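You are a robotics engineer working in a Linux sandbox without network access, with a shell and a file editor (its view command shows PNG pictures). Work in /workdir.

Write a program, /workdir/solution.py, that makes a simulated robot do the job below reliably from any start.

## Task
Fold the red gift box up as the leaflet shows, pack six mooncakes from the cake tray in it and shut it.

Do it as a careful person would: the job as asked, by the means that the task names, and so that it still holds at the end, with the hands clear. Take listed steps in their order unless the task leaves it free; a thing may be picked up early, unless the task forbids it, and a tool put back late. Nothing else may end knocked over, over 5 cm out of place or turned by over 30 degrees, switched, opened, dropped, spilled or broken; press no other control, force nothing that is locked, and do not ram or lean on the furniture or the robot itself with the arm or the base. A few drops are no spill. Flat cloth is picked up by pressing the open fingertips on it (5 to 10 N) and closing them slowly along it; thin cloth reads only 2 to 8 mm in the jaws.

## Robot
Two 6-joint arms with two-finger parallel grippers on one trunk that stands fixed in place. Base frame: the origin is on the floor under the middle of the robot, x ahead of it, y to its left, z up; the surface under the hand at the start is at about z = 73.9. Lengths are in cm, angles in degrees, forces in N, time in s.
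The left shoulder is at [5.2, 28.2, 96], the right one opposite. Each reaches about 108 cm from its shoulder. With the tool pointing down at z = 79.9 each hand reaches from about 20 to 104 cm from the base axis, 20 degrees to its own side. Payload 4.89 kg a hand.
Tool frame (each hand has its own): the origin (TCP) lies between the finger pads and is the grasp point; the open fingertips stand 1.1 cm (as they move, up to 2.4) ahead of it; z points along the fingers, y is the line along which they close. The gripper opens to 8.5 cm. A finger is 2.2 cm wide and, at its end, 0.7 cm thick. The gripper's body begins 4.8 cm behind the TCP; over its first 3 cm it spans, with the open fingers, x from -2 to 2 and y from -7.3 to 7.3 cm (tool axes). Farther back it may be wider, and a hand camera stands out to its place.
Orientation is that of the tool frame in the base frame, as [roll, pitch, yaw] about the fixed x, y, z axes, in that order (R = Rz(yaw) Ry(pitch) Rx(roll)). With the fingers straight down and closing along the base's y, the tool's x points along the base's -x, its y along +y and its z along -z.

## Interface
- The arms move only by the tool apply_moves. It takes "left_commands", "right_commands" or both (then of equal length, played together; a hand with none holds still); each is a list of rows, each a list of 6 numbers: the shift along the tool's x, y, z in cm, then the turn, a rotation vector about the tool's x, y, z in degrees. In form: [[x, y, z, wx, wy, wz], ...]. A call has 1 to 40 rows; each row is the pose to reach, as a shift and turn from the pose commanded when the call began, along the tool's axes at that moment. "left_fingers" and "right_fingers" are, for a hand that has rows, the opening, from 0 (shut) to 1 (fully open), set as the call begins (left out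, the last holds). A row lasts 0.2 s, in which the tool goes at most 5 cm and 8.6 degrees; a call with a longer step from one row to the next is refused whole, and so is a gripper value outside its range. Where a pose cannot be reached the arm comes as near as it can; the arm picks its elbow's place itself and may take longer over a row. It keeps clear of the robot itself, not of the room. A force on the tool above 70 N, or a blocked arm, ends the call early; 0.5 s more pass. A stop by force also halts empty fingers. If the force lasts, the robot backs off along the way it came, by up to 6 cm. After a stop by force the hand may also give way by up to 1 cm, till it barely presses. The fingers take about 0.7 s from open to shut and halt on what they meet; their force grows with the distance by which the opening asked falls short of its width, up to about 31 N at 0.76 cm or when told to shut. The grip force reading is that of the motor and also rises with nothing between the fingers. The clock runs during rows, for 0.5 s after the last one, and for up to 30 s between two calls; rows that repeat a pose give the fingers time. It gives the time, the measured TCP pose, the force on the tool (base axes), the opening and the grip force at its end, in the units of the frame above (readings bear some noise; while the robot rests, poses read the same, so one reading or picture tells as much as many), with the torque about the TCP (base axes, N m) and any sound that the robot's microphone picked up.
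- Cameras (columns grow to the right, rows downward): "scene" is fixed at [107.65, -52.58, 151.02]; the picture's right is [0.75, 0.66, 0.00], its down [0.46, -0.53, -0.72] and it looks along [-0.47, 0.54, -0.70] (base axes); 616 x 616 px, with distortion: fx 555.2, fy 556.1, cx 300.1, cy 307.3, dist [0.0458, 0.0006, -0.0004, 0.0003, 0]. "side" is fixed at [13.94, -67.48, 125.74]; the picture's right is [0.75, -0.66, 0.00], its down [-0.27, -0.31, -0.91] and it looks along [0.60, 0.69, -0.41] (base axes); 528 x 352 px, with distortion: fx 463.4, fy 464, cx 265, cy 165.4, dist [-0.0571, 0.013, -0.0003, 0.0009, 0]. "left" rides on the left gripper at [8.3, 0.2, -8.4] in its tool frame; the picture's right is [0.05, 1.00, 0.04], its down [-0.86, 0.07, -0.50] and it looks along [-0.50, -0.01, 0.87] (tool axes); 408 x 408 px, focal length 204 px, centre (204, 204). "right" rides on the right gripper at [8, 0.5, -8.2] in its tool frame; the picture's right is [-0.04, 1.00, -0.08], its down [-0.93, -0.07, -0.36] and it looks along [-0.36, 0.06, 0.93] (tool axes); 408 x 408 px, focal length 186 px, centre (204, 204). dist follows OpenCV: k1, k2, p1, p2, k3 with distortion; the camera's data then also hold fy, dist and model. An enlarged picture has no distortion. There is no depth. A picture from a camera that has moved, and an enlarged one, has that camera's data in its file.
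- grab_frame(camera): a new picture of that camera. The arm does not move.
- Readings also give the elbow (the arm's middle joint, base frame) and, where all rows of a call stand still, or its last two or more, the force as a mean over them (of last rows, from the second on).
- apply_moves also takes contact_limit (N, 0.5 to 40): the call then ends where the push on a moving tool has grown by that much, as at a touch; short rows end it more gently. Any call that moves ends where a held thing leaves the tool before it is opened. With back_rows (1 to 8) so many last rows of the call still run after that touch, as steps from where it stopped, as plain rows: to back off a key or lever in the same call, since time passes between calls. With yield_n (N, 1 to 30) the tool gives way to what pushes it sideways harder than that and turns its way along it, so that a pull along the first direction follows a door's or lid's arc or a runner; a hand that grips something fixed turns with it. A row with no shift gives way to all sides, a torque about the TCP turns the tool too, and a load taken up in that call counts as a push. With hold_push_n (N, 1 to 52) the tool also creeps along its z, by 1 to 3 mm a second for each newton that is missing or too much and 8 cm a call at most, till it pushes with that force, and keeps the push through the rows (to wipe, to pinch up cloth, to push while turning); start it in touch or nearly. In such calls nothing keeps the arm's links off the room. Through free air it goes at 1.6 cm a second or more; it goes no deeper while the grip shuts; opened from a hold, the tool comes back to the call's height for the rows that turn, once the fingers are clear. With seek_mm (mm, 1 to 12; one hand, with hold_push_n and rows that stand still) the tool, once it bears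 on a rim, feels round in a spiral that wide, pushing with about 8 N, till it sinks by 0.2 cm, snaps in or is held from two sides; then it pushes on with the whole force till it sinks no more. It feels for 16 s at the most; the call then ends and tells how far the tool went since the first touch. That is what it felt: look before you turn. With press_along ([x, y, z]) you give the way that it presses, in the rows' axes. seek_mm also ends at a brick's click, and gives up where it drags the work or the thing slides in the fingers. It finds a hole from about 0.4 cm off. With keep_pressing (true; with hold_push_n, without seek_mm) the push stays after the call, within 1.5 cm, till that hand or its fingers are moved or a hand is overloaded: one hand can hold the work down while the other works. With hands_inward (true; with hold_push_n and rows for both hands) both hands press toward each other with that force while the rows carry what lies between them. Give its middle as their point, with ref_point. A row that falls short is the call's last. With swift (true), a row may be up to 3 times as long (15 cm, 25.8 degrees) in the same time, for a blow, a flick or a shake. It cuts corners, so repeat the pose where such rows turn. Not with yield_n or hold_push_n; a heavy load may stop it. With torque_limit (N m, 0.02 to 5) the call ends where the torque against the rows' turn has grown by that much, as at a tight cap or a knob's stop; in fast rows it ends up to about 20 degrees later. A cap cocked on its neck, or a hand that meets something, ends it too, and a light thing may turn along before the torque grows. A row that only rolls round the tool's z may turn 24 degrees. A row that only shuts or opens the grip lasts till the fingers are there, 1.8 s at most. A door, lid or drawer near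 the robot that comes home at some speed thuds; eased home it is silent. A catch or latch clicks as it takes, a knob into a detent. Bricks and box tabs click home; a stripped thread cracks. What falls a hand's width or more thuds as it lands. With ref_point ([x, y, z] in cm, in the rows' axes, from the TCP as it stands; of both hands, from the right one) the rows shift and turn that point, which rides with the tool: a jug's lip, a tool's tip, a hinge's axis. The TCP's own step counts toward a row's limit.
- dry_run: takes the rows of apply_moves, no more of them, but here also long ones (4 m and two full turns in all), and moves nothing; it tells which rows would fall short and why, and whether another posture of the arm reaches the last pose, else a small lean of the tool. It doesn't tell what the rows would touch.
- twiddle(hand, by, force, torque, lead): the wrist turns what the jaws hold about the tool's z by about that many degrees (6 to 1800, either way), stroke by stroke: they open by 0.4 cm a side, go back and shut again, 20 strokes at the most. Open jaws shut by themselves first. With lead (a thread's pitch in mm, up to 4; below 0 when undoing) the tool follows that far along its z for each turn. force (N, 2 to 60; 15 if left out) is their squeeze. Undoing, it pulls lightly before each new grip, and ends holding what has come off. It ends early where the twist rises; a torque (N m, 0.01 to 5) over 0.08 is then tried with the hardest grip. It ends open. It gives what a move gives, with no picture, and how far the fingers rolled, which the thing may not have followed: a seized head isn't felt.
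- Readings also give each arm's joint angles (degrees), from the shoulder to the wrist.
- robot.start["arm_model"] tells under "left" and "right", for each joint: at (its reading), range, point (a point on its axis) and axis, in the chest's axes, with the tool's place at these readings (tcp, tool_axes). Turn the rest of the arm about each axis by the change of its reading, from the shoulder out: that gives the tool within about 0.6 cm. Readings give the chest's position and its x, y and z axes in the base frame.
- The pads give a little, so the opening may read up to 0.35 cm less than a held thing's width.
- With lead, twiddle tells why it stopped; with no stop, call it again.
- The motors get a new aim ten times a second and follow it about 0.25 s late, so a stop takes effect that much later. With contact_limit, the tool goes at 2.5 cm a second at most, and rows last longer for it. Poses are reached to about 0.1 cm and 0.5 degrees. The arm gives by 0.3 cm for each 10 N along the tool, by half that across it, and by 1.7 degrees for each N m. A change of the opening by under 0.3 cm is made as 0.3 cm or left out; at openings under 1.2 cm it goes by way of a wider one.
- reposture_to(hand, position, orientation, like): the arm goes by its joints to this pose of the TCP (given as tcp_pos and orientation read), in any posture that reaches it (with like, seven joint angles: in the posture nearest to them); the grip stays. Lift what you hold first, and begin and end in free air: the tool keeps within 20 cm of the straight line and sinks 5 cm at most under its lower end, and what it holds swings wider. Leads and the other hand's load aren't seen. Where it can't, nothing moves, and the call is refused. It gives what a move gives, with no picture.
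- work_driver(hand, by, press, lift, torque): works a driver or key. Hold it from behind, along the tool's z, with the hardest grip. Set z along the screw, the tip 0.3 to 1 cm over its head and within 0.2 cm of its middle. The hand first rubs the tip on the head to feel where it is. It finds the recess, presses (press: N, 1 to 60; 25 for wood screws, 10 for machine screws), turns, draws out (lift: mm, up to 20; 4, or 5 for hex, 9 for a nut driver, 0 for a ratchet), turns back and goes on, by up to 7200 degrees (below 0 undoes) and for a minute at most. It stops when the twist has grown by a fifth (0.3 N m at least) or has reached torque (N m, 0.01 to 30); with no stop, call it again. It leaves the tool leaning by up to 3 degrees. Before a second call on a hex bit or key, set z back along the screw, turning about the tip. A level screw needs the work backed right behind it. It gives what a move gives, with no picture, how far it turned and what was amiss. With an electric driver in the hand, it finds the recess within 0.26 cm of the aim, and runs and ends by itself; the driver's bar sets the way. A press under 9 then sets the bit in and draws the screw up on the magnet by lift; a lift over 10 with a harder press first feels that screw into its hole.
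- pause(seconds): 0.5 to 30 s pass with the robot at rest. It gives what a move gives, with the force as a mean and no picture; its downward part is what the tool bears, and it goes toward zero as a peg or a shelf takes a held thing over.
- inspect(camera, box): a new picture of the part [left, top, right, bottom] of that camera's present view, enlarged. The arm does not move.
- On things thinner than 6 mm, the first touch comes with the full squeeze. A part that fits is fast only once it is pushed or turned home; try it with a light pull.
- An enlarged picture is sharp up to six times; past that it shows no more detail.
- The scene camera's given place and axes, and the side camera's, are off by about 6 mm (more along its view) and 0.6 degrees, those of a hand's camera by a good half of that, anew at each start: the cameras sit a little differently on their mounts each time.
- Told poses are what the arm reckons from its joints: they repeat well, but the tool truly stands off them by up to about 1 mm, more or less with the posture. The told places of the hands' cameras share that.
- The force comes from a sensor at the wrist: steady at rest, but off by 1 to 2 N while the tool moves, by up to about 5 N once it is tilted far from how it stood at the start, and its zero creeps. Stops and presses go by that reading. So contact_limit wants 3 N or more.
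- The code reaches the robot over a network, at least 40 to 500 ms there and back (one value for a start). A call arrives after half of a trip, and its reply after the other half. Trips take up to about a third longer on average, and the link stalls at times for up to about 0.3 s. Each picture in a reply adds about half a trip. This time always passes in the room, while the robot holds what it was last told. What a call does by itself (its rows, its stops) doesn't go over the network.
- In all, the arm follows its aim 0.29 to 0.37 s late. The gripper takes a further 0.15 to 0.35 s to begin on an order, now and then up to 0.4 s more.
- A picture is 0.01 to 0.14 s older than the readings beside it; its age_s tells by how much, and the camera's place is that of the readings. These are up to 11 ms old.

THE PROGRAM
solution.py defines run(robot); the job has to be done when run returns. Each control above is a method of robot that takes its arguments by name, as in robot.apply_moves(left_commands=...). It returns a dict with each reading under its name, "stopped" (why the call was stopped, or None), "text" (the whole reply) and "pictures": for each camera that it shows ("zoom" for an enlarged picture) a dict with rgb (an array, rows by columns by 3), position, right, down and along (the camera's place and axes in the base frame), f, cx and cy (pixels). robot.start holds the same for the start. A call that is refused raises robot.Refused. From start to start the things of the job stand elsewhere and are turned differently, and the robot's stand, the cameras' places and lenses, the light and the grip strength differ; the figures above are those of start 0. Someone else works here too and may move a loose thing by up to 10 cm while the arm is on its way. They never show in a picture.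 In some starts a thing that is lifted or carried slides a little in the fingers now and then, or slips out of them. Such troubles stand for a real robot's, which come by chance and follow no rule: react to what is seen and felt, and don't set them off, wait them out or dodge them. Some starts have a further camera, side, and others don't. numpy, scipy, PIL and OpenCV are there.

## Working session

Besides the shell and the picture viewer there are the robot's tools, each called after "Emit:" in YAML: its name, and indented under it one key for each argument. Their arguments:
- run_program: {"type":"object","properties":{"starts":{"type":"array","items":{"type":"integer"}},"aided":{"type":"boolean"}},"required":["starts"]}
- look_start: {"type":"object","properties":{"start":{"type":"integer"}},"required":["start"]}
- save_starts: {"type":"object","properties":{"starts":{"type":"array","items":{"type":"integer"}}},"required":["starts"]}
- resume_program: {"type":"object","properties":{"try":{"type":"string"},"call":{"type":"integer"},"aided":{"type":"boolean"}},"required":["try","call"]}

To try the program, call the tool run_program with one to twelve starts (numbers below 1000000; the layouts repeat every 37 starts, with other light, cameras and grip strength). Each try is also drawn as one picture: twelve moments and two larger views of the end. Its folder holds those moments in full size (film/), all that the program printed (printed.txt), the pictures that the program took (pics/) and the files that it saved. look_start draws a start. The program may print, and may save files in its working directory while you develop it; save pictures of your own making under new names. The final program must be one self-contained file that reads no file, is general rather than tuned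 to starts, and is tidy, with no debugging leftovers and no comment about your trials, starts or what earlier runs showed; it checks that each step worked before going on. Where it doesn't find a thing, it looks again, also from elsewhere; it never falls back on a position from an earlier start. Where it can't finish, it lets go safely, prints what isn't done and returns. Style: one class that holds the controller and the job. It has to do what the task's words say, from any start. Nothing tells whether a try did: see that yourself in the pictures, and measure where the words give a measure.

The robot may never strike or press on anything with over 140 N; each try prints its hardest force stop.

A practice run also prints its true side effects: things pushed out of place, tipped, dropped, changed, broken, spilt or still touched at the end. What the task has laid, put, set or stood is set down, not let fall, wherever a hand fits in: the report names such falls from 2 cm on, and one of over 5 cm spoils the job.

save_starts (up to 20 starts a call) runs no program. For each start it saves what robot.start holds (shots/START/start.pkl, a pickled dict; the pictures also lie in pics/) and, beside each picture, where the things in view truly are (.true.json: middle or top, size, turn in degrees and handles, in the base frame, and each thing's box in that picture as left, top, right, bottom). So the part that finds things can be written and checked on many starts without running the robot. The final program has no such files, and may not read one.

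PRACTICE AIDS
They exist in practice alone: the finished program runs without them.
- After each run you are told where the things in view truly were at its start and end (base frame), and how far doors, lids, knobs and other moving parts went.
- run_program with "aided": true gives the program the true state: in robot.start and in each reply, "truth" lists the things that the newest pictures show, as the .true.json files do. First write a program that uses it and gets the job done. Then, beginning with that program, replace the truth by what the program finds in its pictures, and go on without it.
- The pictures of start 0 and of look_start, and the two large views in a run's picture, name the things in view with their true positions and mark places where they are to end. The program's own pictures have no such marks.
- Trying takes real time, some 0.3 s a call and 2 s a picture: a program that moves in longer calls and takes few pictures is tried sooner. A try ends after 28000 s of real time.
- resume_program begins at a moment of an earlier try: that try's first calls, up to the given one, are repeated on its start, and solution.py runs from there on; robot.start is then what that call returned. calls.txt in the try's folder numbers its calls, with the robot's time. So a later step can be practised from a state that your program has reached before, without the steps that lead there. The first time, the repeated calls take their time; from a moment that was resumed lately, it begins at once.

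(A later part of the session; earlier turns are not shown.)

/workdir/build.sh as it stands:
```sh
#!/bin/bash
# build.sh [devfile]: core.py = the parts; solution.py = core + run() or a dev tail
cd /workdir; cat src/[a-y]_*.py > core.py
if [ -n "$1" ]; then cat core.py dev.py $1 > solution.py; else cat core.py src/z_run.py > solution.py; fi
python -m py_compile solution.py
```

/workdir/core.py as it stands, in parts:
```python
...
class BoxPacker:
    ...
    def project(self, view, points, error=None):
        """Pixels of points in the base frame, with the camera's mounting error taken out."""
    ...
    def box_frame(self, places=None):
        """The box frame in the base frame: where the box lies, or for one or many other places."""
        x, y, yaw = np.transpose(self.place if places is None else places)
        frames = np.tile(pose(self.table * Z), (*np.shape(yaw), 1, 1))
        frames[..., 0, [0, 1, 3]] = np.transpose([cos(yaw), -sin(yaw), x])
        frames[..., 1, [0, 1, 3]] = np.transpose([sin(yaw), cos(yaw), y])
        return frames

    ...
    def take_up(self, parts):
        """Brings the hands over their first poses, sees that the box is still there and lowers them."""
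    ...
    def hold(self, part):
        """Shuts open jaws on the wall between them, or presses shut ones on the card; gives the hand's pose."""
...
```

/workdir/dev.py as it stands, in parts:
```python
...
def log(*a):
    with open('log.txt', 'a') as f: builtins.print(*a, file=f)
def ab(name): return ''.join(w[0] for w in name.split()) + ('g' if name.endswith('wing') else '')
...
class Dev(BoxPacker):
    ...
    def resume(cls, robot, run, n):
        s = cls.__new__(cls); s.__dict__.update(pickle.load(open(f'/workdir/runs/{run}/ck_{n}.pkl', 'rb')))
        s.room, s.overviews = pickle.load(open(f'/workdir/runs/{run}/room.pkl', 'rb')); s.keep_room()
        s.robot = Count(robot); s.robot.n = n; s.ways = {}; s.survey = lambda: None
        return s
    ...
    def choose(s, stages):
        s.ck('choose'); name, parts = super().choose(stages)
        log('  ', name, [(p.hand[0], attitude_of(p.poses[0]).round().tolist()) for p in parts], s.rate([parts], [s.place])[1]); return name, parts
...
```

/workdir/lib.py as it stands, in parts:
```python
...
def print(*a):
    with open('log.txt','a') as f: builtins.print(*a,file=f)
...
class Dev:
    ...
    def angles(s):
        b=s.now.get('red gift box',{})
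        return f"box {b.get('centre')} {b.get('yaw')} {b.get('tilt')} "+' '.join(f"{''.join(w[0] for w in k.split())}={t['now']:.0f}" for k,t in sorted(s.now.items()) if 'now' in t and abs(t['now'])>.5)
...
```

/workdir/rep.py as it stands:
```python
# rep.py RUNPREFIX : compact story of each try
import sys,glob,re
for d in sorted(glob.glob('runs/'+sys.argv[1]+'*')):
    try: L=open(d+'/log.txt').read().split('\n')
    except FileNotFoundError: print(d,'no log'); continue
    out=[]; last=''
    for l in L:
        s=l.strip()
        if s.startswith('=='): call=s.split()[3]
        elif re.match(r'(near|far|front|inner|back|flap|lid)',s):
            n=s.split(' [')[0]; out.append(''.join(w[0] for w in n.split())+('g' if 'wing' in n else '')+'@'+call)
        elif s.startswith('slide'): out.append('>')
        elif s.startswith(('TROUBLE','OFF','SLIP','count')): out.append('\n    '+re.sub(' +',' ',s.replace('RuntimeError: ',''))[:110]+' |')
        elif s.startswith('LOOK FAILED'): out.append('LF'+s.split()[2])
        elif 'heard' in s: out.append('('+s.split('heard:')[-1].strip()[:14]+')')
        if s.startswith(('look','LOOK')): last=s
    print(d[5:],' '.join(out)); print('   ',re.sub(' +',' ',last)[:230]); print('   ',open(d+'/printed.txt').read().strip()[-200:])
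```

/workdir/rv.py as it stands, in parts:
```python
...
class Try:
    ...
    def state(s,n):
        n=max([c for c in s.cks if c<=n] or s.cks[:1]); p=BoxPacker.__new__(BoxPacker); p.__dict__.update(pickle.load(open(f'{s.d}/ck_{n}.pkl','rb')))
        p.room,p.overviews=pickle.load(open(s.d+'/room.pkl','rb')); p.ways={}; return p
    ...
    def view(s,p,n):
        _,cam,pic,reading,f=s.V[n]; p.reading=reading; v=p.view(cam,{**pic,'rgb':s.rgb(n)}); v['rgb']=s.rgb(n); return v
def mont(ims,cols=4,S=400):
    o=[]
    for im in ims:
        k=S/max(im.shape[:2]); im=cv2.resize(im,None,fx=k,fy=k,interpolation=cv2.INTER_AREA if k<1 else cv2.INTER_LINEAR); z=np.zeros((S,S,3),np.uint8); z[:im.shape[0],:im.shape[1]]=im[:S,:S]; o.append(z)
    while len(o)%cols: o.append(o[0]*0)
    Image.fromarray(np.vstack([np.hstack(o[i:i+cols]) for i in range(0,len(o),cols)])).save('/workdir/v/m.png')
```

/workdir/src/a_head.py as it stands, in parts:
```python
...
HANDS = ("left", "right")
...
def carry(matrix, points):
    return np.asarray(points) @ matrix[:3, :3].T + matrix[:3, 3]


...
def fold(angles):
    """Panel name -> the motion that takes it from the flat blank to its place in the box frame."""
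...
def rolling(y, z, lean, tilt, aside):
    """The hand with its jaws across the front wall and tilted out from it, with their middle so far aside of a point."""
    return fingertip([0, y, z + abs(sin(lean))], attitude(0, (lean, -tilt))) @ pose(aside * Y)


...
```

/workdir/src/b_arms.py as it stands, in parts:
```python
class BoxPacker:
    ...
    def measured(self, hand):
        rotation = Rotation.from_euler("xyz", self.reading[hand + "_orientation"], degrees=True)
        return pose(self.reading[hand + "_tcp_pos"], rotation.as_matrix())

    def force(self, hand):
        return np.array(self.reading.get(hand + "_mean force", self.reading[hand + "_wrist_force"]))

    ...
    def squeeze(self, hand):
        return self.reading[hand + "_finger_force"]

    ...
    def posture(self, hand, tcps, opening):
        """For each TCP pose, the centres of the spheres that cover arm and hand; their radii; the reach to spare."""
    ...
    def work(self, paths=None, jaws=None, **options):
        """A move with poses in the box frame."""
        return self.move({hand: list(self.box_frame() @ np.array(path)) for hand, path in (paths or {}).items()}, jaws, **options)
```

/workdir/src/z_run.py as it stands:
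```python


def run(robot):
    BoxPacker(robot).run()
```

```bash
cd /workdir && python rep.py 030
```

```text
030_start10 > LF32 > LF50 > LF68 > LF86 > LF104 > LF122 ns@14 > fs@138 nfe@172 ffe@188 nbe@204 fbe@220 fw@236 iw@251 nwg@270 fwg@286 f@302 bw@318 l@334 l@353 l@364 l@380 l@396 l@407 
    count: empty 0 astray [] | l@423
    look 441 [62.89 23.89 9.51] err [-0.01 0.09 -0.49] 173/192 159/193 80/83 bw=87/88 l=90/90 f=91/89 nwg=94/91 nbe=86 fwg=94/91 fbe=86
    The box is folded, packed with six mooncakes and shut.
030_start12 > LF32 > LF50 > LF68 > LF86 > LF104 > LF122 ns@14 > fs@138 nfe@172 ffe@188 nbe@204 fbe@220 fw@236 iw@251 nwg@270 fwg@286 f@302 bw@318 l@334 l@352 l@365 l@376 l@387 l@404 
    count: empty 0 astray [] | l@424
    look 442 [73.29 12.27 -7.35] err [ 0.09 0.07 -0.35] 182/188 167/197 87/102 bw=87/88 l=90/90 f=91/90 nwg=99/91 nbe=86 fwg=93/91 fbe=86
    The box is folded, packed with six mooncakes and shut.
030_start19 ns@14 fs@30 nfe@46 nbe@62 > ffe@78 fbe@106 fw@122 iw@137 fwg@156 (click, click) 
    OFF 162 hold right [1.4 1.1] [-0.1 0.25 -0.69] | 
    TROUBLE 162 the holding hand feels no table | 
    OFF 163 let_go right [1.4 0.9] [-0.29 1.03 0.67] | fwg@167 
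    OFF 173 hold right [1.3 0.8] [ 0.43 0.05 -0.74] | 
    TROUBLE 173 the holding hand feels no table | 
    OFF 174 let_go right [1.5 1.2] [0.22 0.73 0.43] | fwg@188 
    OFF 194 hold right [1.2 0.7] [-0.37 0.06 -0.12] | 
    TROUBLE 194 the holding hand feels no table | 
    OFF 195 let_go right [1.5 1.2] [-0.23 1.06 1.12] | fwg@199 
    OFF 205 hold right [1.4 1. ] [ 0.41 -0.1 -0.27] | 
    TROUBLE 205 the holding hand feels no table | 
    OFF 206 let_go right [1.3 1. ] [-0.13 1.03 1.03] | fwg@220 
    OFF 226 hold right [1.3 0.7] [ 0.12 0.1 -0.75] | 
    TROUBLE 226 the holding hand feels no table | 
    OFF 227 let_go right [1.5 1.2] [-0.16 1.24 0.58] | fwg@231 
    OFF 237 hold right [1.4 1.1] [-0.07 0.6 -0.72] | 
    TROUBLE 237 the holding hand feels no table | 
    OFF 238 let_go right [1.4 1.1] [-0.04 0.84 0.49] |
    look 235 [60.68 31.59 8.98] err [-0.02 -0.01 -0.02] 65/67 70/72 151/152 nbe=92/92 fwg=0/0 fbe=80/93
    Not done, as the holding hand feels no table. Still to fold: near wing, far wing, flap, back wall, lid. Cakes still to pack: 6.
030_start2 > ns@14 fs@42 nfe@58 nbe@74 > ffe@90 fbe@118 fw@134 iw@149 LF169 LF169 
    TROUBLE 173 the inner wall did not stay folded | > iw@178 LF209 LF209 LF213 LF213 
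    TROUBLE 214 the box is not to be made out | (thud) LF219 iw@229 LF250 LF250 LF254 LF254 
    TROUBLE 255 the box is not to be made out | (thud) LF260 LF260 LF264 LF264 
    TROUBLE 265 the box is not to be made out |
    LOOK FAILED 264 [62.85 3.88 -0.17] err [ 19.65 8.08 177.83] 0/175 0/194 0/266 fw=90 wt=90 iw=90 ns=90 nfe=90 nbe=90 fs=90 ffe=90 fbe=68
    Not done, as the box is not to be made out. Still to fold: inner wall, near wing, far wing, flap, back wall, lid. Cakes still to pack: 6.
030_start8 fs@14 > ns@30 nfe@58 ffe@74 nbe@90 fbe@106 fw@122 iw@137 LF157 LF157 LF161 LF161 
    TROUBLE 162 the box is not to be made out | LF167 LF167 LF171 LF171 
    TROUBLE 172 the box is not to be made out | (thud)
    LOOK FAILED 171 [62.61 35.94 -1.48] err [ 9.01 12.24 -1.48] 16/141 23/190 16/169 fw=90/79 wt=90/27 iw=90/87 ns=90/88 nfe=90/89 nbe=93/92 fs=90/88 ffe=90/89 fbe=91
    Not done, as the box is not to be made out. Still to fold: inner wall, near wing, far wing, flap, back wall, lid. Cakes still to pack: 6.
030_start9 > LF32 > > > > > LF122 fs@14 
    TROUBLE 138 there is no room to work on the near side | 
    TROUBLE 143 there is no room to work on the near side | 
    TROUBLE 158 there is no room to work on the near side | 
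    TROUBLE 163 there is no room to work on the near side | 
    TROUBLE 178 there is no room to work on the near side | 
    TROUBLE 183 there is no room to work on the near side |
    look 183 [ 71.33 -17.3 -9.33] err [ 0.03 -0.1 -0.33] 163/171 127/137 170/179 fs=84 ffe=-33 fbe=-34
     work on the near side. Still to fold: near side, near front ear, far front ear, near back ear, far back ear, front wall, inner wall, near wing, far wing, flap, back wall, lid. Cakes still to pack: 6.
```

```bash
cd /workdir && sed -n '/== choose call 14/,/LF50\|FAILED 50/p' runs/030_start12/log.txt | cut -c1-160; grep -E "^ m (2[0-9]|3[0-2]) " runs/030_start12/moves.txt; for s in 2 8 19 12; do echo $s; grep -E "roll_front" -B1 -A1 runs/030_start$s/moves.txt | head -12; done; grep -E "^ m 16[0-3] " runs/030_start19/moves.txt; grep -A1 "call 156" runs/030_start19/log.txt
```

```text
== choose call 14 t 20.4
   slide [ 75.91   6.75 -37.13] -> [ 74.41  12.75 -37.13] left 0 True
   spot 19 [0.7  0.69 0.67 0.67 0.61 0.53]
   cakes [[0.03, 0.02], [-0.01, 0.05], [-0.11, 0.01], [0.07, -0.01], [0.06, -0.05], [0.13, -0.03]] [4.21 2.36] [4.5, 4.5, 2.5]
   look 23 [ 75.87   6.78 -37.23] err [-0.03 -0.02 -0.23] 118/144 25/39 181/184 
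   LOOK FAILED 32 [ 74.41  12.75 -37.13] err [-1.49  5.95 -0.13] 15/141 3/29 17/178 
   look 32 [ 75.91   6.78 -37.18] err [ 0.01 -0.02 -0.18] 138/153 26/41 168/169 
   slide [ 75.91   6.78 -37.18] -> [ 74.41  12.78 -37.18] left 0 True
   spot 37 [0.83 0.83 0.82 0.78 0.78 0.71]
   cakes [[0.02, -0.05], [0.05, 0.03], [0.09, -0.01], [-0.09, 0.03], [0.08, -0.04], [0.16, -0.03]] [4.21 2.34] [4.5, 4.5, 2.5]
   look 41 [ 75.88   6.78 -37.21] err [-0.02 -0.02 -0.21] 125/144 23/38 181/184 
   LOOK FAILED 50 [ 74.41  12.78 -37.18] err [-1.49  5.98 -0.18] 13/142 0/28 13/178 
 m 20 travel l[0. 1.9 8.6] F[-0. 0. -0.] w0.0/27.0 r[ 22.5 -20.3 8.6] F[-0. -1. 0.] w0.0/27.2
 m 24 take_up l[0. 2. 1.2] F[ 0. 0. -0.] w0.0/26.7 r[ 22.5 -20.4 0.6] F[ 0. -0. 0.] w0.0/27.2
 m 25 hold l[-0. 2. 1.2] F[ 0. 0. -0.] w0.0/27.4 r[ 22.5 -20.4 0.4] F[-2. -4. 12.] w0.0/23.4
 m 26 hold l[-0. 1.9 0.1] F[-4. -1. 13.] w0.0/24.3 r[ 22.5 -20.4 0.4] F[-1. -3. 12.] w0.0/24.2
 m 27 slide l[-5.2 6.2 0.1] F[ 5. -6. 13.] w0.0/24.2 r[ 22.5 -20.4 0.4] F[-2. -3. 12.] w0.0/24.1
 m 28 slide l[-0.4 2.4 0.1] F[ 5. -5. 12.] w0.0/24.1 r[ 27.3 -24.3 0.4] F[-2. -3. 12.] w0.0/24.7
 m 29 withdraw l[-0.8 2.6 8.6] F[-0. 0. -0.] w0.0/26.4 r[ 27.2 -24.3 8.6] F[ 1. -0. -1.] w0.0/27.4
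2
 m 155 hold l[9.6 3. 2.6] F[1. 0. 1.] w0.19/27.3 r[ -0. -20.7 4.4] F[-2. -0. -1.] w4.22/0.0
 m 156 roll_front l[9.6 3. 2.6] F[-0. 1. 1.] w0.19/27.3 r[-0. -5.7 4.6] F[-2. -1. 3.] w4.29/0.8
 m 157 roll_front l[9.6 3. 2.6] F[1. 1. 0.] w0.19/27.7 r[-0. -5.6 3.5] F[-1. -2. 5.] w3.39/0.9
 m 158 roll_front l[9.6 3. 2.6] F[1. 0. 1.] w0.19/27.3 r[-0. -6.1 2.1] F[-1. -3. 13.] w2.5/3.6
 m 160 roll_front l[9.6 3. 2.6] F[0. 1. 1.] w0.19/27.1 r[ 0. -6.1 0.7] F[-1. -1. 1.] w2.43/1.1
 m 161 roll_front l[9.6 3.1 2.6] F[1. 3. 1.] w0.19/27.2 r[ 0. -6.5 0.6] F[-2. -3. -1.] w1.57/3.3
 m 162 roll_front l[9.6 3. 2.6] F[1. 2. 1.] w0.19/27.6 r[ 0. -6.6 0.6] F[-1. -2. -0.] w1.44/2.6
 m 163 roll_front l[9.6 3. 2.6] F[0. 0. 1.] w0.19/27.3 r[ 0. -6.8 0.6] F[-0. -1. -1.] w0.96/3.1
 m 164 roll_front l[9.6 3. 2.6] F[1. 1. 1.] w0.19/27.1 r[ 0. -7. 0.6] F[-1. -1. -0.] w0.64/22.7
 m 165 roll_front l[9.6 3. 2.6] F[0. 0. 0.] w3.39/0.0 r[ 0.1 -6.9 0.7] F[-1. -0. -1.] w4.06/0.9
 m 166 withdraw l[9.6 3. 8.7] F[ 0. -0. 1.] w3.39/0.1 r[ 0. -7. 8.7] F[-1. -0. -1.] w3.46/0.1
--
8
 m 143 hold l[9.6 3. 2.6] F[ 0. -0. -0.] w0.2/30.5 r[ 0. -20.7 4.3] F[ 1. 0. -1.] w4.19/0.0
 m 144 roll_front l[9.6 3. 2.6] F[-1. 0. 1.] w0.2/30.8 r[ 0. -5.7 4.7] F[ 2. -0. 2.] w4.22/1.1
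 m 145 roll_front l[9.6 3. 2.7] F[-0. -0. 0.] w0.2/30.2 r[ 0.1 -5.6 3.4] F[ 2. -0. 3.] w3.43/1.0
 m 146 roll_front l[9.6 3. 2.6] F[ 1. 1. -0.] w0.2/30.0 r[ 0.1 -6. 2.2] F[-1. -2. 14.] w2.48/3.7
 m 148 roll_front l[9.6 3. 2.6] F[-1. -0. 0.] w0.2/30.3 r[-0. -6.1 0.7] F[-0. -0. 2.] w2.41/1.5
 m 149 roll_front l[9.6 3. 2.6] F[-0. -0. 0.] w0.2/30.4 r[-0. -6.4 0.6] F[-0. -0. -1.] w1.85/1.1
 m 150 roll_front l[9.6 3. 2.7] F[-1. -1. 1.] w0.2/30.4 r[-0. -6.6 0.6] F[1. 1. 0.] w1.49/1.8
 m 151 roll_front l[9.6 3. 2.7] F[-0. -1. 0.] w0.2/30.5 r[ 0. -6.8 0.6] F[-1. 0. 0.] w0.99/2.4
 m 152 roll_front l[9.6 3. 2.7] F[ 0. -0. 1.] w0.2/30.8 r[-0. -7. 0.6] F[-1. -0. 0.] w0.63/36.7
 m 153 roll_front l[9.6 3. 2.7] F[-0. -0. -0.] w3.4/0.1 r[-0. -7. 0.6] F[-1. 0. 0.] w4.03/0.7
 m 154 withdraw l[9.6 3. 8.7] F[-0. -0. -0.] w3.4/0.1 r[-0. -7. 8.6] F[-0. -0. -1.] w4.16/3.8
19
 m 143 hold l[9.7 2.9 2.5] F[ 1. 1. -0.] w0.2/27.4 r[ -0.1 -20.7 4.2] F[ 0. 0. -1.] w4.23/0.1
 m 144 roll_front l[9.6 2.9 2.5] F[1. 1. 0.] w0.2/28.0 r[-0. -5.7 4.6] F[0. 1. 2.] w4.31/1.3
 m 145 roll_front l[9.6 2.9 2.5] F[ 1. 1. -0.] w0.2/27.7 r[ 0. -5.7 3.7] F[ 0. -1. 8.] w3.47/2.4
 m 146 roll_front l[9.6 3. 2.5] F[ 1. -0. -1.] w0.2/27.7 r[-0.1 -6.1 1.7] F[ 0. -0. 3.] w2.41/1.1
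 m 147 roll_front l[9.7 2.9 2.5] F[ 1. 0. -1.] w0.2/27.2 r[-0.1 -6.1 0.6] F[ 0. -0. 2.] w2.41/1.1
 m 148 roll_front l[9.7 2.9 2.5] F[ 2. -0. -1.] w0.2/27.5 r[-0.1 -6.3 0.6] F[-0. 1. 0.] w1.99/5.6
 m 149 roll_front l[9.6 2.9 2.5] F[ 0. -2. -1.] w0.2/27.6 r[-0.1 -6.6 0.6] F[1. 2. 0.] w1.6/6.4
 m 150 roll_front l[9.6 2.9 2.5] F[ 0. -1. -1.] w0.2/27.6 r[-0.1 -6.8 0.6] F[ 0. 2. -0.] w1.12/3.8
 m 151 roll_front l[9.7 3. 2.5] F[ 1. 0. -0.] w0.2/27.6 r[-0.1 -6.9 0.6] F[-0. 1. -0.] w0.64/34.2
 m 152 roll_front l[9.7 3. 2.5] F[ 1. 1. -0.] w3.39/0.1 r[-0.1 -6.9 0.6] F[-1. -0. -0.] w4.0/0.1
 m 153 withdraw l[9.7 3. 8.7] F[ 1. 1. -1.] w3.39/0.1 r[-0.1 -6.9 8.6] F[-0. -0. -1.] w4.0/0.0
12
 m 257 hold l[9.6 3. 2.6] F[ 1. -1. 1.] w0.2/27.6 r[ 0.2 -20.8 4.6] F[-2. 1. 0.] w4.2/0.0
 m 258 roll_front l[9.6 2.9 2.6] F[ 0. -0. 0.] w0.2/27.8 r[ 0.2 -5.8 4.9] F[-1. 0. 3.] w4.25/0.9
 m 259 roll_front l[9.6 2.9 2.6] F[-1. -1. 0.] w0.2/27.7 r[-0. -5.8 3.5] F[-0. -0. 3.] w3.52/0.4
 m 260 roll_front l[9.6 2.9 2.6] F[-0. -2. -0.] w0.2/27.7 r[ 0. -6.2 2. ] F[1. 0. 1.] w2.44/0.7
 m 261 roll_front l[9.6 2.9 2.6] F[-0. -2. -0.] w0.2/27.6 r[ 0. -6.1 0.9] F[ 0. -0. 0.] w2.44/0.8
 m 262 roll_front l[9.6 2.9 2.6] F[ 1. -2. -0.] w0.2/27.8 r[ 0.1 -6.4 0.9] F[-0. 1. 0.] w1.96/6.4
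 m 263 roll_front l[9.6 2.9 2.6] F[-0. -3. 0.] w0.2/27.7 r[ 0.1 -6.6 0.9] F[1. 2. 0.] w1.72/7.4
 m 264 roll_front l[9.6 2.9 2.6] F[-0. -2. -0.] w0.2/27.8 r[ 0. -6.8 0.9] F[1. 1. 1.] w1.23/4.7
 m 265 roll_front l[9.6 3. 2.6] F[ 0. -1. -0.] w0.2/28.1 r[ 0. -7. 0.9] F[1. 1. 2.] w0.64/34.0
 m 266 roll_front l[9.6 2.9 2.6] F[ 0. -1. -0.] w3.41/0.0 r[ 0. -7. 0.8] F[ 0. -0. -0.] w4.0/0.0
 m 267 withdraw l[9.6 3. 8.7] F[ 0. -0. -1.] w3.41/0.0 r[ 0. -7. 8.7] F[ 1. -1. -1.] w4.0/0.0
 m 161 take_up l[15.5 20.4 1. ] F[-0. -0. 0.] w0.0/27.9 r[-2.3 20.4 1.7] F[-0. 0. -1.] w0.0/26.2
 m 162 hold l[15.4 20.4 1.1] F[-0. -0. 0.] w0.0/27.6 r[-2.1 20.6 1.3] F[-0. 0. -1.] w0.0/26.4
 m 163 let_go l[15.5 20.5 1. ] F[-0. -0. 0.] w1.29/0.0 r[-2. 20.6 1.3] F[-0. 1. 1.] w1.29/0.0
== choose call 156 t 255.4
   far wing [('l', [0.0, -0.0, -0.0]), ('r', [-15.0, -34.0, -34.0])] [1.35]
```

```bash
cd /workdir && grep -h " slide " runs/0{29,30}_start{0,5,2,9}/moves.txt 2>/dev/null | grep -E "w0.0/" | cut -c1-110 | head -8; cat >> dev.py <<'EOF'
    def tell(s, tag, cam='scene', names=('front wall', 'wall top', 'inner wall', 'near side', 'far side', 'near front ear', 'far front ear')):
        I = np.linalg.inv(s.box_frame()); F = {h: (I[:3, :3] @ s.force(h)).round(0) for h in HANDS}
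        snd = 'CLICK' if 'click' in s.reading.get('text', '') else ''
        s.robot.grab_frame(camera=cam); T = s.robot.truth
        log(tag, *[f"{ab(k)}={T[k]['now']:.0f}" for k in names if k in T], F['right'], s.width('right'), s.squeeze('right'), snd)
EOF
cat > x1.py <<'EOF'
def run(robot):
    s = Dev.resume(robot, '030_start8', 137)
    name, (worker, holder) = s.choose(s.stages); s.take_up((worker, holder))
    hand, opening, poses = worker; lean = 0
    creases = "front wall", "wall top", "inner wall"
    start = [s.angles[crease] for crease in creases]
    states = [*np.linspace(start, [90, *start[1:]], 5), *np.linspace([90, *start[1:]], [90, 45, 45], 7)[1:]]
    spots = [carry(fold(s.angles | dict(zip(creases, state)))[name], -15.7 * Y) for state in states]
    s.hold(holder)
    for _, y, z in spots:
        s.work({hand: [rolling(y, z, lean, 35, -opening / 2)]}, step=1)
        if y > -7.5: s.tell(f'a {y:.1f} {z:.1f}', 'right')
    L = [(3.8, 27, 3.0), (3.4, 18, 2.7), (3.05, 12, 2.4), (2.7, 6, 2.0), (2.4, 0, 1.7), (2.4, 0, 1.3), (2.4, 0, 1), (2.4, 0, 0.6), (1.8, 0, 0.6), (1.4, 0, 0.6), (1, 0, 0.6), (0, 0, 0.6)]
    for width, tilt, z in L:
        s.work({hand: [rolling(-7.3, z, lean, tilt, max(width, 0.7) / 2)]}, {hand: width}, step=0.6, dwell=2); s.tell(f'b {width} {tilt} {z}', 'right')
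EOF
./build.sh x1.py
```

```text
 m 37 slide l[-13.9 1.9 3.3] F[-1. -0. -1.] w0.2/24.8 r[-21.2 -29.2 15.6] F[-0. 0. 0.] w0.0/24.5
 m 38 slide l[-9.6 0.1 3.3] F[-1. -0. -0.] w2.81/0.1 r[-11.4 -31.7 15.6] F[-0. 0. -0.] w0.0/24.8
 m 21 slide l[-6.3 -0.4 0.1] F[ 7. 3. 15.] w0.0/30.1 r[-36.1 0.1 15.6] F[ 0. -1. 0.] w0.0/23.6
 m 22 slide l[-0.6 1.7 0.1] F[ 6. 3. 15.] w0.0/29.7 r[-30.2 2.2 15.6] F[ 0. -1. -0.] w0.0/24.0
 m 49 slide l[ 4.1 -4.8 3.3] F[ 0. -0. -0.] w0.21/34.2 r[-36. -1.3 15.6] F[-1. -0. -0.] w0.0/23.8
 m 50 slide l[9.5 0.1 3.3] F[ 0. 0. -0.] w2.79/0.1 r[ 6. -40. 15.6] F[ 0. -1. -0.] w0.0/24.0
 m 222 slide l[-15.5 -10.2 3.4] F[0. 0. 0.] w0.21/33.6 r[-31. -18.8 15.6] F[-1. -1. -0.] w0.0/30.8
 m 223 slide l[-9.6 0.1 3.4] F[0. 0. 0.] w2.79/0.1 r[-21.2 -13.3 15.6] F[-0. -1. -0.] w0.0/30.9
```

Emit:
resume_program:
  try: "030_start8"
  call: 137
  aided: true

```text
start 8: the program crashed; ended at 234 s after 0 calls; force stops 0; side effects: none; picture: runs/031_start8/film.png
truly, at the start (base frame, cm): red gift box middle [66.8, 36.0, 73.8], turned 38.0 degrees; mooncake middle [74.1, 3.1, 75.4], turned 17.0 degrees; red gift box inside top [66.8, 36.1, 73.9], turned 38.0 degrees; mooncake middle [70.8, -5.1, 75.4], turned 92.0 degrees; mooncake middle [66.9, 7.2, 75.4], turned 125.0 degrees; mooncake middle [77.7, -5.4, 75.4], turned 113.0 degrees; mooncake middle [73.2, 11.0, 75.4], turned -46.0 degrees; mooncake middle [67.9, 0.6, 75.4], turned 102.0 degrees; cake tray middle [71.6, 1.7, 74.2], turned -164.0 degrees; red gift box left back ear middle [51.2, 36.2, 73.8], turned to 0.0 degrees (shut 90.0, open 0.0); red gift box back wall middle [60.8, 43.8, 73.8], turned to -0.0 degrees (shut 90.0, open 0.0); red gift box left side middle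 [57.2, 28.5, 73.8], turned to 0.0 degrees (shut 90.0, open 0.0); red gift box left lid wing middle [45.9, 44.6, 73.8], turned to 0.0 degrees (shut 90.0, open 0.0); red gift box lid middle [55.0, 51.2, 73.8], turned to -0.0 degrees (shut 90.0, open 0.0); red gift box left front ear middle [63.3, 20.7, 73.8], turned to -0.0 degrees (shut 90.0, open 0.0); red gift box front wall middle [72.9, 28.3, 73.8], turned to -0.0 degrees (shut 90.0, open 0.0)
truly, at the end (base frame, cm): red gift box middle [62.6, 35.9, 73.8], turned -1.0 degrees; mooncake middle [74.1, 3.1, 75.4], turned 17.0 degrees; red gift box inside top [62.6, 36.1, 73.9], turned -1.0 degrees; mooncake middle [70.8, -5.1, 75.4], turned 92.0 degrees; mooncake middle [66.9, 7.2, 75.4], turned 125.0 degrees; mooncake middle [77.7, -5.4, 75.4], turned 113.0 degrees; mooncake middle [73.2, 11.0, 75.4], turned -46.0 degrees; mooncake middle [67.9, 0.6, 75.4], turned 102.0 degrees; red gift box inner wall middle [62.3, 22.3, 79.0], turned to 1.5 degrees (shut 90.0, open 0.0); red gift box wall top middle [62.3, 24.4, 77.1], turned to 2.8 degrees (shut 90.0, open 0.0); red gift box left back ear middle [55.6, 43.0, 76.7], turned to 92.7 degrees (shut 90.0, open 0.0); red gift box right back ear middle [70.0, 42.6, 76.7], turned to 92.6 degrees (shut 90.0, open 0.0); red gift box left side middle [52.7, 36.2, 76.4], turned to 82.3 degrees (shut 90.0, open 0.0); red gift box back wall middle [62.9, 45.7, 73.8], turned to -0.0 degrees (shut 90.0, open 0.0); red gift box right side middle [72.6, 35.7, 76.4], turned to 81.8 degrees (shut 90.0, open 0.0); red gift box front wall middle [62.4, 26.7, 75.4], turned to 37.5 degrees (shut 90.0, open 0.0)
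truly, parts that move: red gift box left back ear turns from 90 (shut) to 0 (open) degrees: 0 at the start, -50.9 to 171.9 on the way, 92.7 at the end; red gift box back wall turns from 90 (shut) to 0 (open) degrees: -0 at the start, -0.3 to -0 on the way, -0 at the end; red gift box left side turns from 90 (shut) to 0 (open) degrees: 0 at the start, 0 to 157.7 on the way, 82.3 at the end; red gift box left lid wing turns from 90 (shut) to 0 (open) degrees: 0 at the start, 0 to 0.2 on the way, 0.2 at the end; red gift box lid turns from 90 (shut) to 0 (open) degrees: -0 at the start, -0 to 0.1 on the way, 0 at the end; red gift box left front ear turns from 90 (shut) to 0 (open) degrees: -0 at the start, -50.9 to 170.5 on the way, 92.1 at the end; red gift box front wall turns from 90 (shut) to 0 (open) degrees: -0 at the start, -0 to 50.5 on the way, 37.5 at the end; red gift box right side turns from 90 (shut) to 0 (open) degrees: 0 at the start, 0 to 155.2 on the way, 81.8 at the end
Traceback (most recent call last):
  File "solution.py", line 1363, in run
    name, (worker, holder) = s.choose(s.stages); s.take_up((worker, holder))
                             ~~~~~~~~^^^^^^^^^^
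  File "solution.py", line 1313, in choose
    s.ck('choose'); name, parts = super().choose(stages)
    ~~~~^^^^^^^^^^
  File "solution.py", line 1297, in ck
    pickle.dump({k: v for k, v in s.__dict__.items() if k not in ('robot', 'ways', 'room', 'overviews')}, open(f'ck_{s.robot.n}.pkl', 'wb'))
    ~~~~~~~~~~~^^^^^^^^^^^^^^^^^^^^^^^^^^^^^^^^^^^^^^^^^^^^^^^^^^^^^^^^^^^^^^^^^^^^^^^^^^^^^^^^^^^^^^^^^^^^^^^^^^^^^^^^^^^^^^^^^^^^^^^^^^^^^
AttributeError: Can't get local object 'Dev.resume.<locals>.<lambda>'
```

```bash
cd /workdir && d=$(ls -d runs/* | tail -1); cut -c1-150 $d/log.txt; ls $d/pics | tail -14 | tr '\n' ' '
```

```text
== choose call 137 t 232.9
167_zoom.json 167_zoom.png 
```

```bash
cd /workdir && sed -i "s/('robot', 'ways', 'room', 'overviews')/('robot', 'ways', 'room', 'overviews', 'survey')/" dev.py && ./build.sh x1.py
```

```text
(no output)
```

Emit:
resume_program:
  try: "030_start8"
  call: 137
  aided: true

```text
start 8: the program ran to its end; ended at 281 s after 48 calls; force stops 0; side effects: mc box front is still touched; mc box inner is still touched; mc box right side is still touched; picture: runs/032_start8/film.png
truly, at the start (base frame, cm): red gift box middle [66.8, 36.0, 73.8], turned 38.0 degrees; mooncake middle [74.1, 3.1, 75.4], turned 17.0 degrees; red gift box inside top [66.8, 36.1, 73.9], turned 38.0 degrees; mooncake middle [70.8, -5.1, 75.4], turned 92.0 degrees; mooncake middle [66.9, 7.2, 75.4], turned 125.0 degrees; mooncake middle [77.7, -5.4, 75.4], turned 113.0 degrees; mooncake middle [73.2, 11.0, 75.4], turned -46.0 degrees; mooncake middle [67.9, 0.6, 75.4], turned 102.0 degrees; cake tray middle [71.6, 1.7, 74.2], turned -164.0 degrees; red gift box left back ear middle [51.2, 36.2, 73.8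], turned to 0.0 degrees (shut 90.0, open 0.0); red gift box back wall middle [60.8, 43.8, 73.8], turned to -0.0 degrees (shut 90.0, open 0.0); red gift box left side middle [57.2, 28.5, 73.8], turned to 0.0 degrees (shut 90.0, open 0.0); red gift box left lid wing middle [45.9, 44.6, 73.8], turned to 0.0 degrees (shut 90.0, open 0.0); red gift box lid middle [55.0, 51.2, 73.8], turned to -0.0 degrees (shut 90.0, open 0.0); red gift box left front ear middle [63.3, 20.7, 73.8], turned to -0.0 degrees (shut 90.0, open 0.0); red gift box front wall middle [72.9, 28.3, 73.8], turned to -0.0 degrees (shut 90.0, open 0.0)
truly, at the end (base frame, cm): red gift box middle [62.6, 36.0, 73.8], turned -1.0 degrees; mooncake middle [74.1, 3.1, 75.4], turned 17.0 degrees; red gift box inside top [62.6, 36.1, 73.9], turned -1.0 degrees; mooncake middle [70.8, -5.1, 75.4], turned 92.0 degrees; mooncake middle [66.9, 7.2, 75.4], turned 125.0 degrees; mooncake middle [77.7, -5.4, 75.4], turned 113.0 degrees; mooncake middle [73.2, 11.0, 75.4], turned -46.0 degrees; mooncake middle [67.9, 0.6, 75.4], turned 102.0 degrees; red gift box inner wall middle [62.4, 29.2, 76.7], turned to 125.6 degrees (shut 90.0, open 0.0); red gift box front wall middle [62.4, 28.8, 76.4], turned to 90.5 degrees (shut 90.0, open 0.0); red gift box wall top middle [62.4, 29.0, 79.1], turned to 53.9 degrees (shut 90.0, open 0.0); red gift box right side middle [72.2, 35.7, 76.4], turned to 90.0 degrees (shut 90.0, open 0.0); red gift box right back ear middle [69.6, 42.6, 76.4], turned to 92.5 degrees (shut 90.0, open 0.0); red gift box right front ear middle [69.1, 28.8, 76.4], turned to 89.9 degrees (shut 90.0, open 0.0); red gift box left front ear middle [55.7, 29.2, 76.5], turned to 89.9 degrees (shut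 90.0, open 0.0); red gift box left side middle [52.9, 36.2, 76.4], turned to 88.0 degrees (shut 90.0, open 0.0)
truly, parts that move: red gift box left back ear turns from 90 (shut) to 0 (open) degrees: 0 at the start, 0 to 92.7 on the way, 92.7 at the end; red gift box back wall turns from 90 (shut) to 0 (open) degrees: -0 at the start, -0.4 to -0 on the way, 0 at the end; red gift box left side turns from 90 (shut) to 0 (open) degrees: 0 at the start, 0 to 88 on the way, 88 at the end; red gift box left lid wing turns from 90 (shut) to 0 (open) degrees: 0 at the start, 0 to 0 on the way, 0 at the end; red gift box lid turns from 90 (shut) to 0 (open) degrees: -0 at the start, -0 to -0 on the way, -0 at the end; red gift box left front ear turns from 90 (shut) to 0 (open) degrees: -0 at the start, -0 to 93.8 on the way, 89.9 at the end; red gift box front wall turns from 90 (shut) to 0 (open) degrees: -0 at the start, -0 to 90.5 on the way, 90.5 at the end; red gift box inner wall turns from 90 (shut) to 0 (open) degrees: 1.5 at the start, 1.5 to 127.2 on the way, 125.6 at the end
```

```bash
cd /workdir && d=$(ls -d runs/* | tail -1); cut -c1-150 $d/log.txt; ls $d/pics/*.png | tail -14 | xargs -n1 basename | tr '\n' ' '
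```

```text
== choose call 137 t 232.9
   inner wall [('r', [0.0, -0.0, -35.0]), ('l', [-90.0, -0.0, 20.0])] [0.71]
   look 141 [62.62 35.96 -1.42] err [ 0.02  0.06 -0.42] 72/87 245/282 215/227 fw=41/38 ns=83 nfe=90/92 nbe=93 fs=81/82 ffe=88/88 fbe=91/93
a -7.3 8.6 fw=78 wt=18 iw=18 fs=90 nfe=92 ffe=89 [ 1. -1. -2.] 4.19 0.1 
a -6.5 8.5 fw=82 wt=18 iw=18 fs=90 nfe=92 ffe=89 [ 1. -1. -1.] 4.19 0.0 
a -5.7 8.2 fw=86 wt=20 iw=20 fs=90 nfe=92 ffe=89 [ 1. -0. -1.] 4.19 0.1 
a -5.1 7.8 fw=90 wt=22 iw=22 fs=90 nfe=92 ffe=90 [ 2. -1.  0.] 4.19 0.1 
a -4.6 7.2 fw=90 wt=28 iw=27 fs=90 nfe=93 ffe=90 [ 1. -1.  1.] 4.19 1.0 
a -4.2 6.5 fw=90 wt=33 iw=36 fs=90 nfe=94 ffe=90 [ 2. -1.  2.] 4.22 0.6 
a -4.0 5.7 fw=90 wt=38 iw=45 fs=90 nfe=94 ffe=90 [1. 1. 2.] 4.22 1.6 
b 3.8 27 3.0 fw=90 wt=42 iw=61 fs=90 nfe=93 ffe=91 [ 2. -1.  2.] 3.83 0.6 
b 3.4 18 2.7 fw=90 wt=42 iw=79 ns=85 fs=90 nfe=92 ffe=91 [ 1. -0.  2.] 3.46 0.8 
b 3.05 12 2.4 fw=90 wt=40 iw=94 ns=86 fs=90 nfe=92 ffe=91 [-0. -0.  3.] 3.07 0.7 
b 2.7 6 2.0 fw=90 wt=40 iw=105 ns=86 fs=90 nfe=91 ffe=91 [-0. -0.  3.] 2.71 0.9 
b 2.4 0 1.7 fw=90 wt=40 iw=112 ns=87 fs=90 nfe=91 ffe=91 [ 0. -2.  4.] 2.48 1.2 
b 2.4 0 1.3 fw=90 wt=39 iw=116 ns=87 fs=90 nfe=90 ffe=91 [-0. -1.  3.] 2.48 1.5 
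b 2.4 0 1 fw=90 wt=39 iw=118 ns=87 fs=90 nfe=90 ffe=91 [-0. -1.  3.] 2.48 1.0 
b 2.4 0 0.6 fw=90 wt=38 iw=119 ns=87 fs=90 nfe=90 ffe=91 [-0. -0.  2.] 2.48 1.6 
b 1.8 0 0.6 fw=90 wt=38 iw=126 ns=88 fs=90 nfe=90 ffe=90 [-0. -0. -0.] 1.85 2.6 
b 1.4 0 0.6 fw=90 wt=42 iw=127 ns=88 fs=90 nfe=90 ffe=90 [-1. -1.  0.] 1.39 3.4 
b 1 0 0.6 fw=90 wt=46 iw=127 ns=88 fs=90 nfe=90 ffe=90 [-1. -1.  0.] 1.09 2.5 
b 0 0 0.6 fw=90 wt=54 iw=126 ns=88 fs=90 nfe=90 ffe=90 [-1. -1.  0.] 0.63 37.2 
191_right.png 193_right.png 196_right.png 198_right.png 200_right.png 202_right.png 204_right.png 206_right.png 208_right.png 211_right.png 213_right.png 215_right.png 217_right.png 219_right.png 
```

```bash
cd /workdir && cat > x1.py <<'EOF'
def run(robot):
    s = Dev.resume(robot, '030_start8', 137)
    name, (worker, holder) = s.choose(s.stages); worker = worker._replace(opening=2.9); s.take_up((worker, holder))
    hand, opening, poses = worker; lean = 0
    s.hold(holder)
    for u, z, tilt in [(-6, 5.5, 35), (-3, 6.3, 35), (-1, 6.7, 35), (0, 6.7, 35), (0.9, 6.4, 35), (1.5, 5.85, 35), (2, 5.0, 32), (2.2, 4.3, 24), (2.2, 3.6, 16), (2.2, 2.8, 8), (2.2, 1.7, 0), (2.2, 0.6, 0)]:
        s.work({hand: [rolling(u - 7.2, z, lean, tilt, -opening / 2)]}, step=0.6, dwell=1)
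        if u > -2: s.tell(f'a {u:.1f} {z:.1f}', 'right')
    for width in (1.8, 1.4, 1, 0, 2, 4):
        s.work({hand: [rolling(-7.3, 0.6, lean, 0, max(width, 0.7) / 2 if width < 2 else .35)]}, {hand: width}, step=0.6, dwell=2); s.tell(f'b {width}', 'right')
EOF
./build.sh x1.py
```

```text
(no output)
```

Emit:
resume_program:
  try: "030_start8"
  call: 137
  aided: true

```text
start 8: the program ran to its end; ended at 281 s after 40 calls; force stops 0; side effects: mc box inner is still touched; mc box right side is still touched; picture: runs/033_start8/film.png
truly, at the start (base frame, cm): red gift box middle [66.8, 36.0, 73.8], turned 38.0 degrees; mooncake middle [74.1, 3.1, 75.4], turned 17.0 degrees; red gift box inside top [66.8, 36.1, 73.9], turned 38.0 degrees; mooncake middle [70.8, -5.1, 75.4], turned 92.0 degrees; mooncake middle [66.9, 7.2, 75.4], turned 125.0 degrees; mooncake middle [77.7, -5.4, 75.4], turned 113.0 degrees; mooncake middle [73.2, 11.0, 75.4], turned -46.0 degrees; mooncake middle [67.9, 0.6, 75.4], turned 102.0 degrees; cake tray middle [71.6, 1.7, 74.2], turned -164.0 degrees; red gift box left back ear middle [51.2, 36.2, 73.8], turned to 0.0 degrees (shut 90.0, open 0.0); red gift box back wall middle [60.8, 43.8, 73.8], turned to -0.0 degrees (shut 90.0, open 0.0); red gift box left side middle [57.2, 28.5, 73.8], turned to 0.0 degrees (shut 90.0, open 0.0); red gift box left lid wing middle [45.9, 44.6, 73.8], turned to 0.0 degrees (shut 90.0, open 0.0); red gift box lid middle [55.0, 51.2, 73.8], turned to -0.0 degrees (shut 90.0, open 0.0); red gift box left front ear middle [63.3, 20.7, 73.8], turned to -0.0 degrees (shut 90.0, open 0.0); red gift box front wall middle [72.9, 28.3, 73.8], turned to -0.0 degrees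 (shut 90.0, open 0.0)
truly, at the end (base frame, cm): red gift box middle [62.6, 35.8, 73.8], turned -1.0 degrees; mooncake middle [74.1, 3.1, 75.4], turned 17.0 degrees; red gift box inside top [62.6, 36.0, 73.9], turned -1.0 degrees; mooncake middle [70.8, -5.1, 75.4], turned 92.0 degrees; mooncake middle [66.9, 7.2, 75.4], turned 125.0 degrees; mooncake middle [77.7, -5.4, 75.4], turned 113.0 degrees; mooncake middle [73.2, 11.0, 75.4], turned -46.0 degrees; mooncake middle [67.9, 0.6, 75.4], turned 102.0 degrees; red gift box inner wall middle [62.5, 30.6, 77.1], turned to 61.1 degrees (shut 90.0, open 0.0); red gift box wall top middle [62.4, 28.7, 79.0], turned to 80.5 degrees (shut 90.0, open 0.0); red gift box front wall middle [62.4, 28.5, 76.4], turned to 87.8 degrees (shut 90.0, open 0.0); red gift box right side middle [72.2, 35.6, 76.4], turned to 89.9 degrees (shut 90.0, open 0.0); red gift box right back ear middle [69.6, 42.5, 76.4], turned to 92.5 degrees (shut 90.0, open 0.0); red gift box right front ear middle [69.1, 28.7, 76.4], turned to 89.6 degrees (shut 90.0, open 0.0); red gift box left front ear middle [55.7, 29.0, 76.4], turned to 89.5 degrees (shut 90.0, open 0.0); red gift box left side middle [52.9, 36.1, 76.4], turned to 89.2 degrees (shut 90.0, open 0.0)
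truly, parts that move: red gift box left back ear turns from 90 (shut) to 0 (open) degrees: 0 at the start, 0 to 92.7 on the way, 92.7 at the end; red gift box back wall turns from 90 (shut) to 0 (open) degrees: -0 at the start, -0.2 to -0 on the way, -0.2 at the end; red gift box left side turns from 90 (shut) to 0 (open) degrees: 0 at the start, 0 to 90.3 on the way, 89.2 at the end; red gift box left lid wing turns from 90 (shut) to 0 (open) degrees: 0 at the start, 0 to 0 on the way, 0 at the end; red gift box lid turns from 90 (shut) to 0 (open) degrees: -0 at the start, -0 to -0 on the way, -0 at the end; red gift box left front ear turns from 90 (shut) to 0 (open) degrees: -0 at the start, -0 to 100.3 on the way, 89.5 at the end; red gift box front wall turns from 90 (shut) to 0 (open) degrees: -0 at the start, -0 to 91 on the way, 87.8 at the end; red gift box inner wall turns from 90 (shut) to 0 (open) degrees: 1.5 at the start, 1.5 to 74.7 on the way, 61.1 at the end
```

```bash
cd /workdir && d=$(ls -d runs/* | tail -1); cut -c1-150 $d/log.txt | tail -n +4
```

```text
a -1.0 6.7 fw=86 wt=4 iw=2 fs=90 nfe=92 ffe=89 [ 1. -1. -2.] 2.87 0.1 
a 0.0 6.7 fw=90 wt=8 iw=4 fs=90 nfe=92 ffe=90 [ 1. -3. -2.] 2.87 0.0 
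a 0.9 6.4 fw=91 wt=16 iw=10 fs=90 nfe=94 ffe=107 [-0. -4.  3.] 2.97 0.4 
a 1.5 5.8 fw=91 wt=44 iw=11 fs=90 nfe=96 ffe=108 [-1. -4.  4.] 2.97 0.8 
a 2.0 5.0 fw=91 wt=71 iw=11 fs=90 nfe=100 ffe=108 [ 0. -3.  8.] 3.04 2.6 
a 2.2 4.3 fw=91 wt=87 iw=10 fs=90 nfe=100 ffe=103 [-1.  0. 12.] 3.14 3.9 
a 2.2 3.6 fw=85 wt=93 iw=11 fs=91 nfe=92 ffe=94 [-3. -0. 18.] 3.4 11.1 
   OFF 160 run right [1.5 0.6] [-3.1 -0.5 23.2]
a 2.2 2.8 fw=85 wt=92 iw=15 ns=90 fs=91 nfe=90 ffe=93 [-3. -1. 23.] 3.46 15.4 
a 2.2 1.7 fw=89 wt=92 iw=75 ns=90 fs=90 nfe=90 ffe=90 [-0.  5. 14.] 3.53 12.2 
   OFF 164 run right [1.4 0.4] [ 0.7  8.4 19.8]
a 2.2 0.6 fw=89 wt=92 iw=75 ns=90 fs=90 nfe=90 ffe=90 [ 0.  8. 20.] 3.96 23.0 
   OFF 166 run right [1.3 0.4] [ 0.61  8.2  19.67]
b 1.8 fw=89 wt=92 iw=75 ns=90 fs=90 nfe=90 ffe=90 [ 0.  8. 20.] 3.96 22.7 
   OFF 168 run right [1.4 0.5] [ 3.14 12.11 19.  ]
b 1.4 fw=89 wt=92 iw=75 ns=90 fs=90 nfe=90 ffe=90 [ 3. 12. 19.] 3.99 23.3 
   OFF 170 run right [1.4 0.6] [ 3.59 14.48 17.86]
b 1 fw=89 wt=92 iw=75 ns=90 fs=90 nfe=90 ffe=90 [ 3. 15. 18.] 3.99 22.7 
   OFF 172 run right [1.4 0.6] [ 2.74 15.42 18.19]
b 0 fw=89 wt=92 iw=75 ns=90 fs=90 nfe=90 ffe=90 [ 2. 15. 18.] 3.99 22.6 
   OFF 174 run right [1.5 0.7] [1.94 3.6  0.39]
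b 2 fw=89 wt=92 iw=75 ns=90 fs=90 nfe=90 ffe=90 [2. 4. 0.] 3.99 23.2 
   OFF 176 run right [1.5 0.6] [-0.19  0.58  1.4 ]
b 4 fw=88 wt=80 iw=61 ns=89 fs=90 nfe=90 ffe=90 [-0.  1.  1.] 3.99 0.2 
```

```bash
cd /workdir && grep -rn -i "click" runs/*/log.txt runs/*/printed.txt 2>/dev/null | cut -c1-260 | head -20; grep -E "^ m (15[0-9]|16[0-3]) " runs/030_start19/moves.txt; ls runs/030_start19/film
```

```text
runs/016_start0/log.txt:25:30 l [ 0.12  2.79 14.42] F[-1.3 -1.3 -0.4] w0.0 r [-0.28 -6.95  1.9 ] F[-0.5 -0.2  0.2] w0.65 box [68.4, 5.5, 74.1] 3.0 0 fw=90 iw=94 lbe=92 lfe=90 ls=89 rbe=92 rs=89 wt=87 heard: click, click
runs/018_start0/log.txt:12:30 l [0.14 6.05 8.76] F[-3.3  6.   0.6] w0.0 r [-0.22 -7.13  1.88] F[ 0.1 -7.1  0. ] w0.65 box [68.4, 5.4, 74.1] 3.0 1 bw=91 fw=90 lbe=93 llw=82 l=24 rbe=93 rlw=83 wt=87 heard: click, click
runs/020_start0/log.txt:6:40 l [0.13 4.29 9.52] F[-2.   3.3  1.4] w0.0 r [ 0.03 -8.34  3.2 ] F[ 0.1 -3.1  0.6] w0.0 box [68.4, 5.4, 74.0] 3.0 0 bw=91 fw=90 iw=92 lfe=91 l=37 lf=48 rlw=83 wt=87 heard: click, click
runs/021_start0/log.txt:20:grip l [ 0.19 27.07  2.55] F[-1.  14.  10.8] w3.37 r [ 0.17 -7.88  2.55] F[  0.5 -19.1   5.6] w0.65 box [68.6, 4.5, 74.0] 3.0 0 fw=90 iw=93 lfe=90 ls=89 l=-1 lf=34 rs=89 wt=87 heard: click, click
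runs/030_start19/log.txt:44:    162 heard: click, click
 m 150 roll_front l[9.6 2.9 2.5] F[ 0. -1. -1.] w0.2/27.6 r[-0.1 -6.8 0.6] F[ 0. 2. -0.] w1.12/3.8
 m 151 roll_front l[9.7 3. 2.5] F[ 1. 0. -0.] w0.2/27.6 r[-0.1 -6.9 0.6] F[-0. 1. -0.] w0.64/34.2
 m 152 roll_front l[9.7 3. 2.5] F[ 1. 1. -0.] w3.39/0.1 r[-0.1 -6.9 0.6] F[-1. -0. -0.] w4.0/0.1
 m 153 withdraw l[9.7 3. 8.7] F[ 1. 1. -1.] w3.39/0.1 r[-0.1 -6.9 8.6] F[-0. -0. -1.] w4.0/0.0
 m 157 travel l[15.5 20.5 8.6] F[-0. -0. -0.] w0.0/27.4 r[-2.3 20.5 9.4] F[ 0. 0. -1.] w0.0/26.5
 m 161 take_up l[15.5 20.4 1. ] F[-0. -0. 0.] w0.0/27.9 r[-2.3 20.4 1.7] F[-0. 0. -1.] w0.0/26.2
 m 162 hold l[15.4 20.4 1.1] F[-0. -0. 0.] w0.0/27.6 r[-2.1 20.6 1.3] F[-0. 0. -1.] w0.0/26.4
 m 163 let_go l[15.5 20.5 1. ] F[-0. -0. 0.] w1.29/0.0 r[-2. 20.6 1.3] F[-0. 1. 1.] w1.29/0.0
00_0s.png
01_26s.png
02_44s.png
03_70s.png
04_89s.png
05_116s.png
06_140s.png
07_175s.png
08_212s.png
09_270s.png
10_314s.png
11_371s.png
```

```bash
cd /workdir && cat > /tmp/t.py <<'EOF'
import sys; sys.path.insert(0,'/workdir')
from rv import *
T=Try('030_start19'); p=T.state(156)
for n in (141,156,160,166): print(n,T.V[n][3]['right_joint angles'],T.V[n][3]['right_tcp_pos'],T.V[n][3]['right_elbow'])
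v=T.view(p,160); im=v['rgb'].copy()
c,r,sp=p.posture('right',p.measured('right'),0); print(sp, c[0][-10:]-[0,0,p.table])
for a,b in zip(c[0],r):
    q=p.project(v,a); cv2.circle(im,tuple(np.int32(q)),int(b*v['focal'][0]/np.linalg.norm(a-v['pose'][:3,3])),(0,255,0),1)
mont([im,np.array(Image.open(T.d+'/film/11_371s.png').convert('RGB'))],2,560)
EOF
python /tmp/t.py
```

```text
141 [21.6, 42.2, 0.0, 85.5, 136.9, 56.2, 16.4] [63.73, 9.7, 85.26] [32.31, -30.79, 127.5]
156 [41.4, 60.8, 0.0, 39.9, 100.9, 90.1, 33.1] [61.44, 24.66, 85.28] [33.4, -16.99, 116.69]
160 [55.2, 76.1, 0.0, 32.1, 156.3, 91.3, 61.5] [54.35, 50.07, 85.3] [28.99, -7.7, 106.19]
166 [55.3, 76.1, 0.0, 31.9, 156.1, 91.6, 61.3] [54.31, 50.09, 85.31] [28.87, -7.7, 106.2]
[2.17] [[41.73 32.85 23.43]
 [39.82 30.11 19.71]
 [38.68 28.46 17.47]
 [44.75 26.68 19.71]
 [48.85 23.83 19.71]
 [52.14 21.54 19.71]
 [47.63 17.87 21.54]
 [44.44 13.28 23.37]
 [41.25  8.69 25.19]
 [38.06  4.1  27.02]]
```

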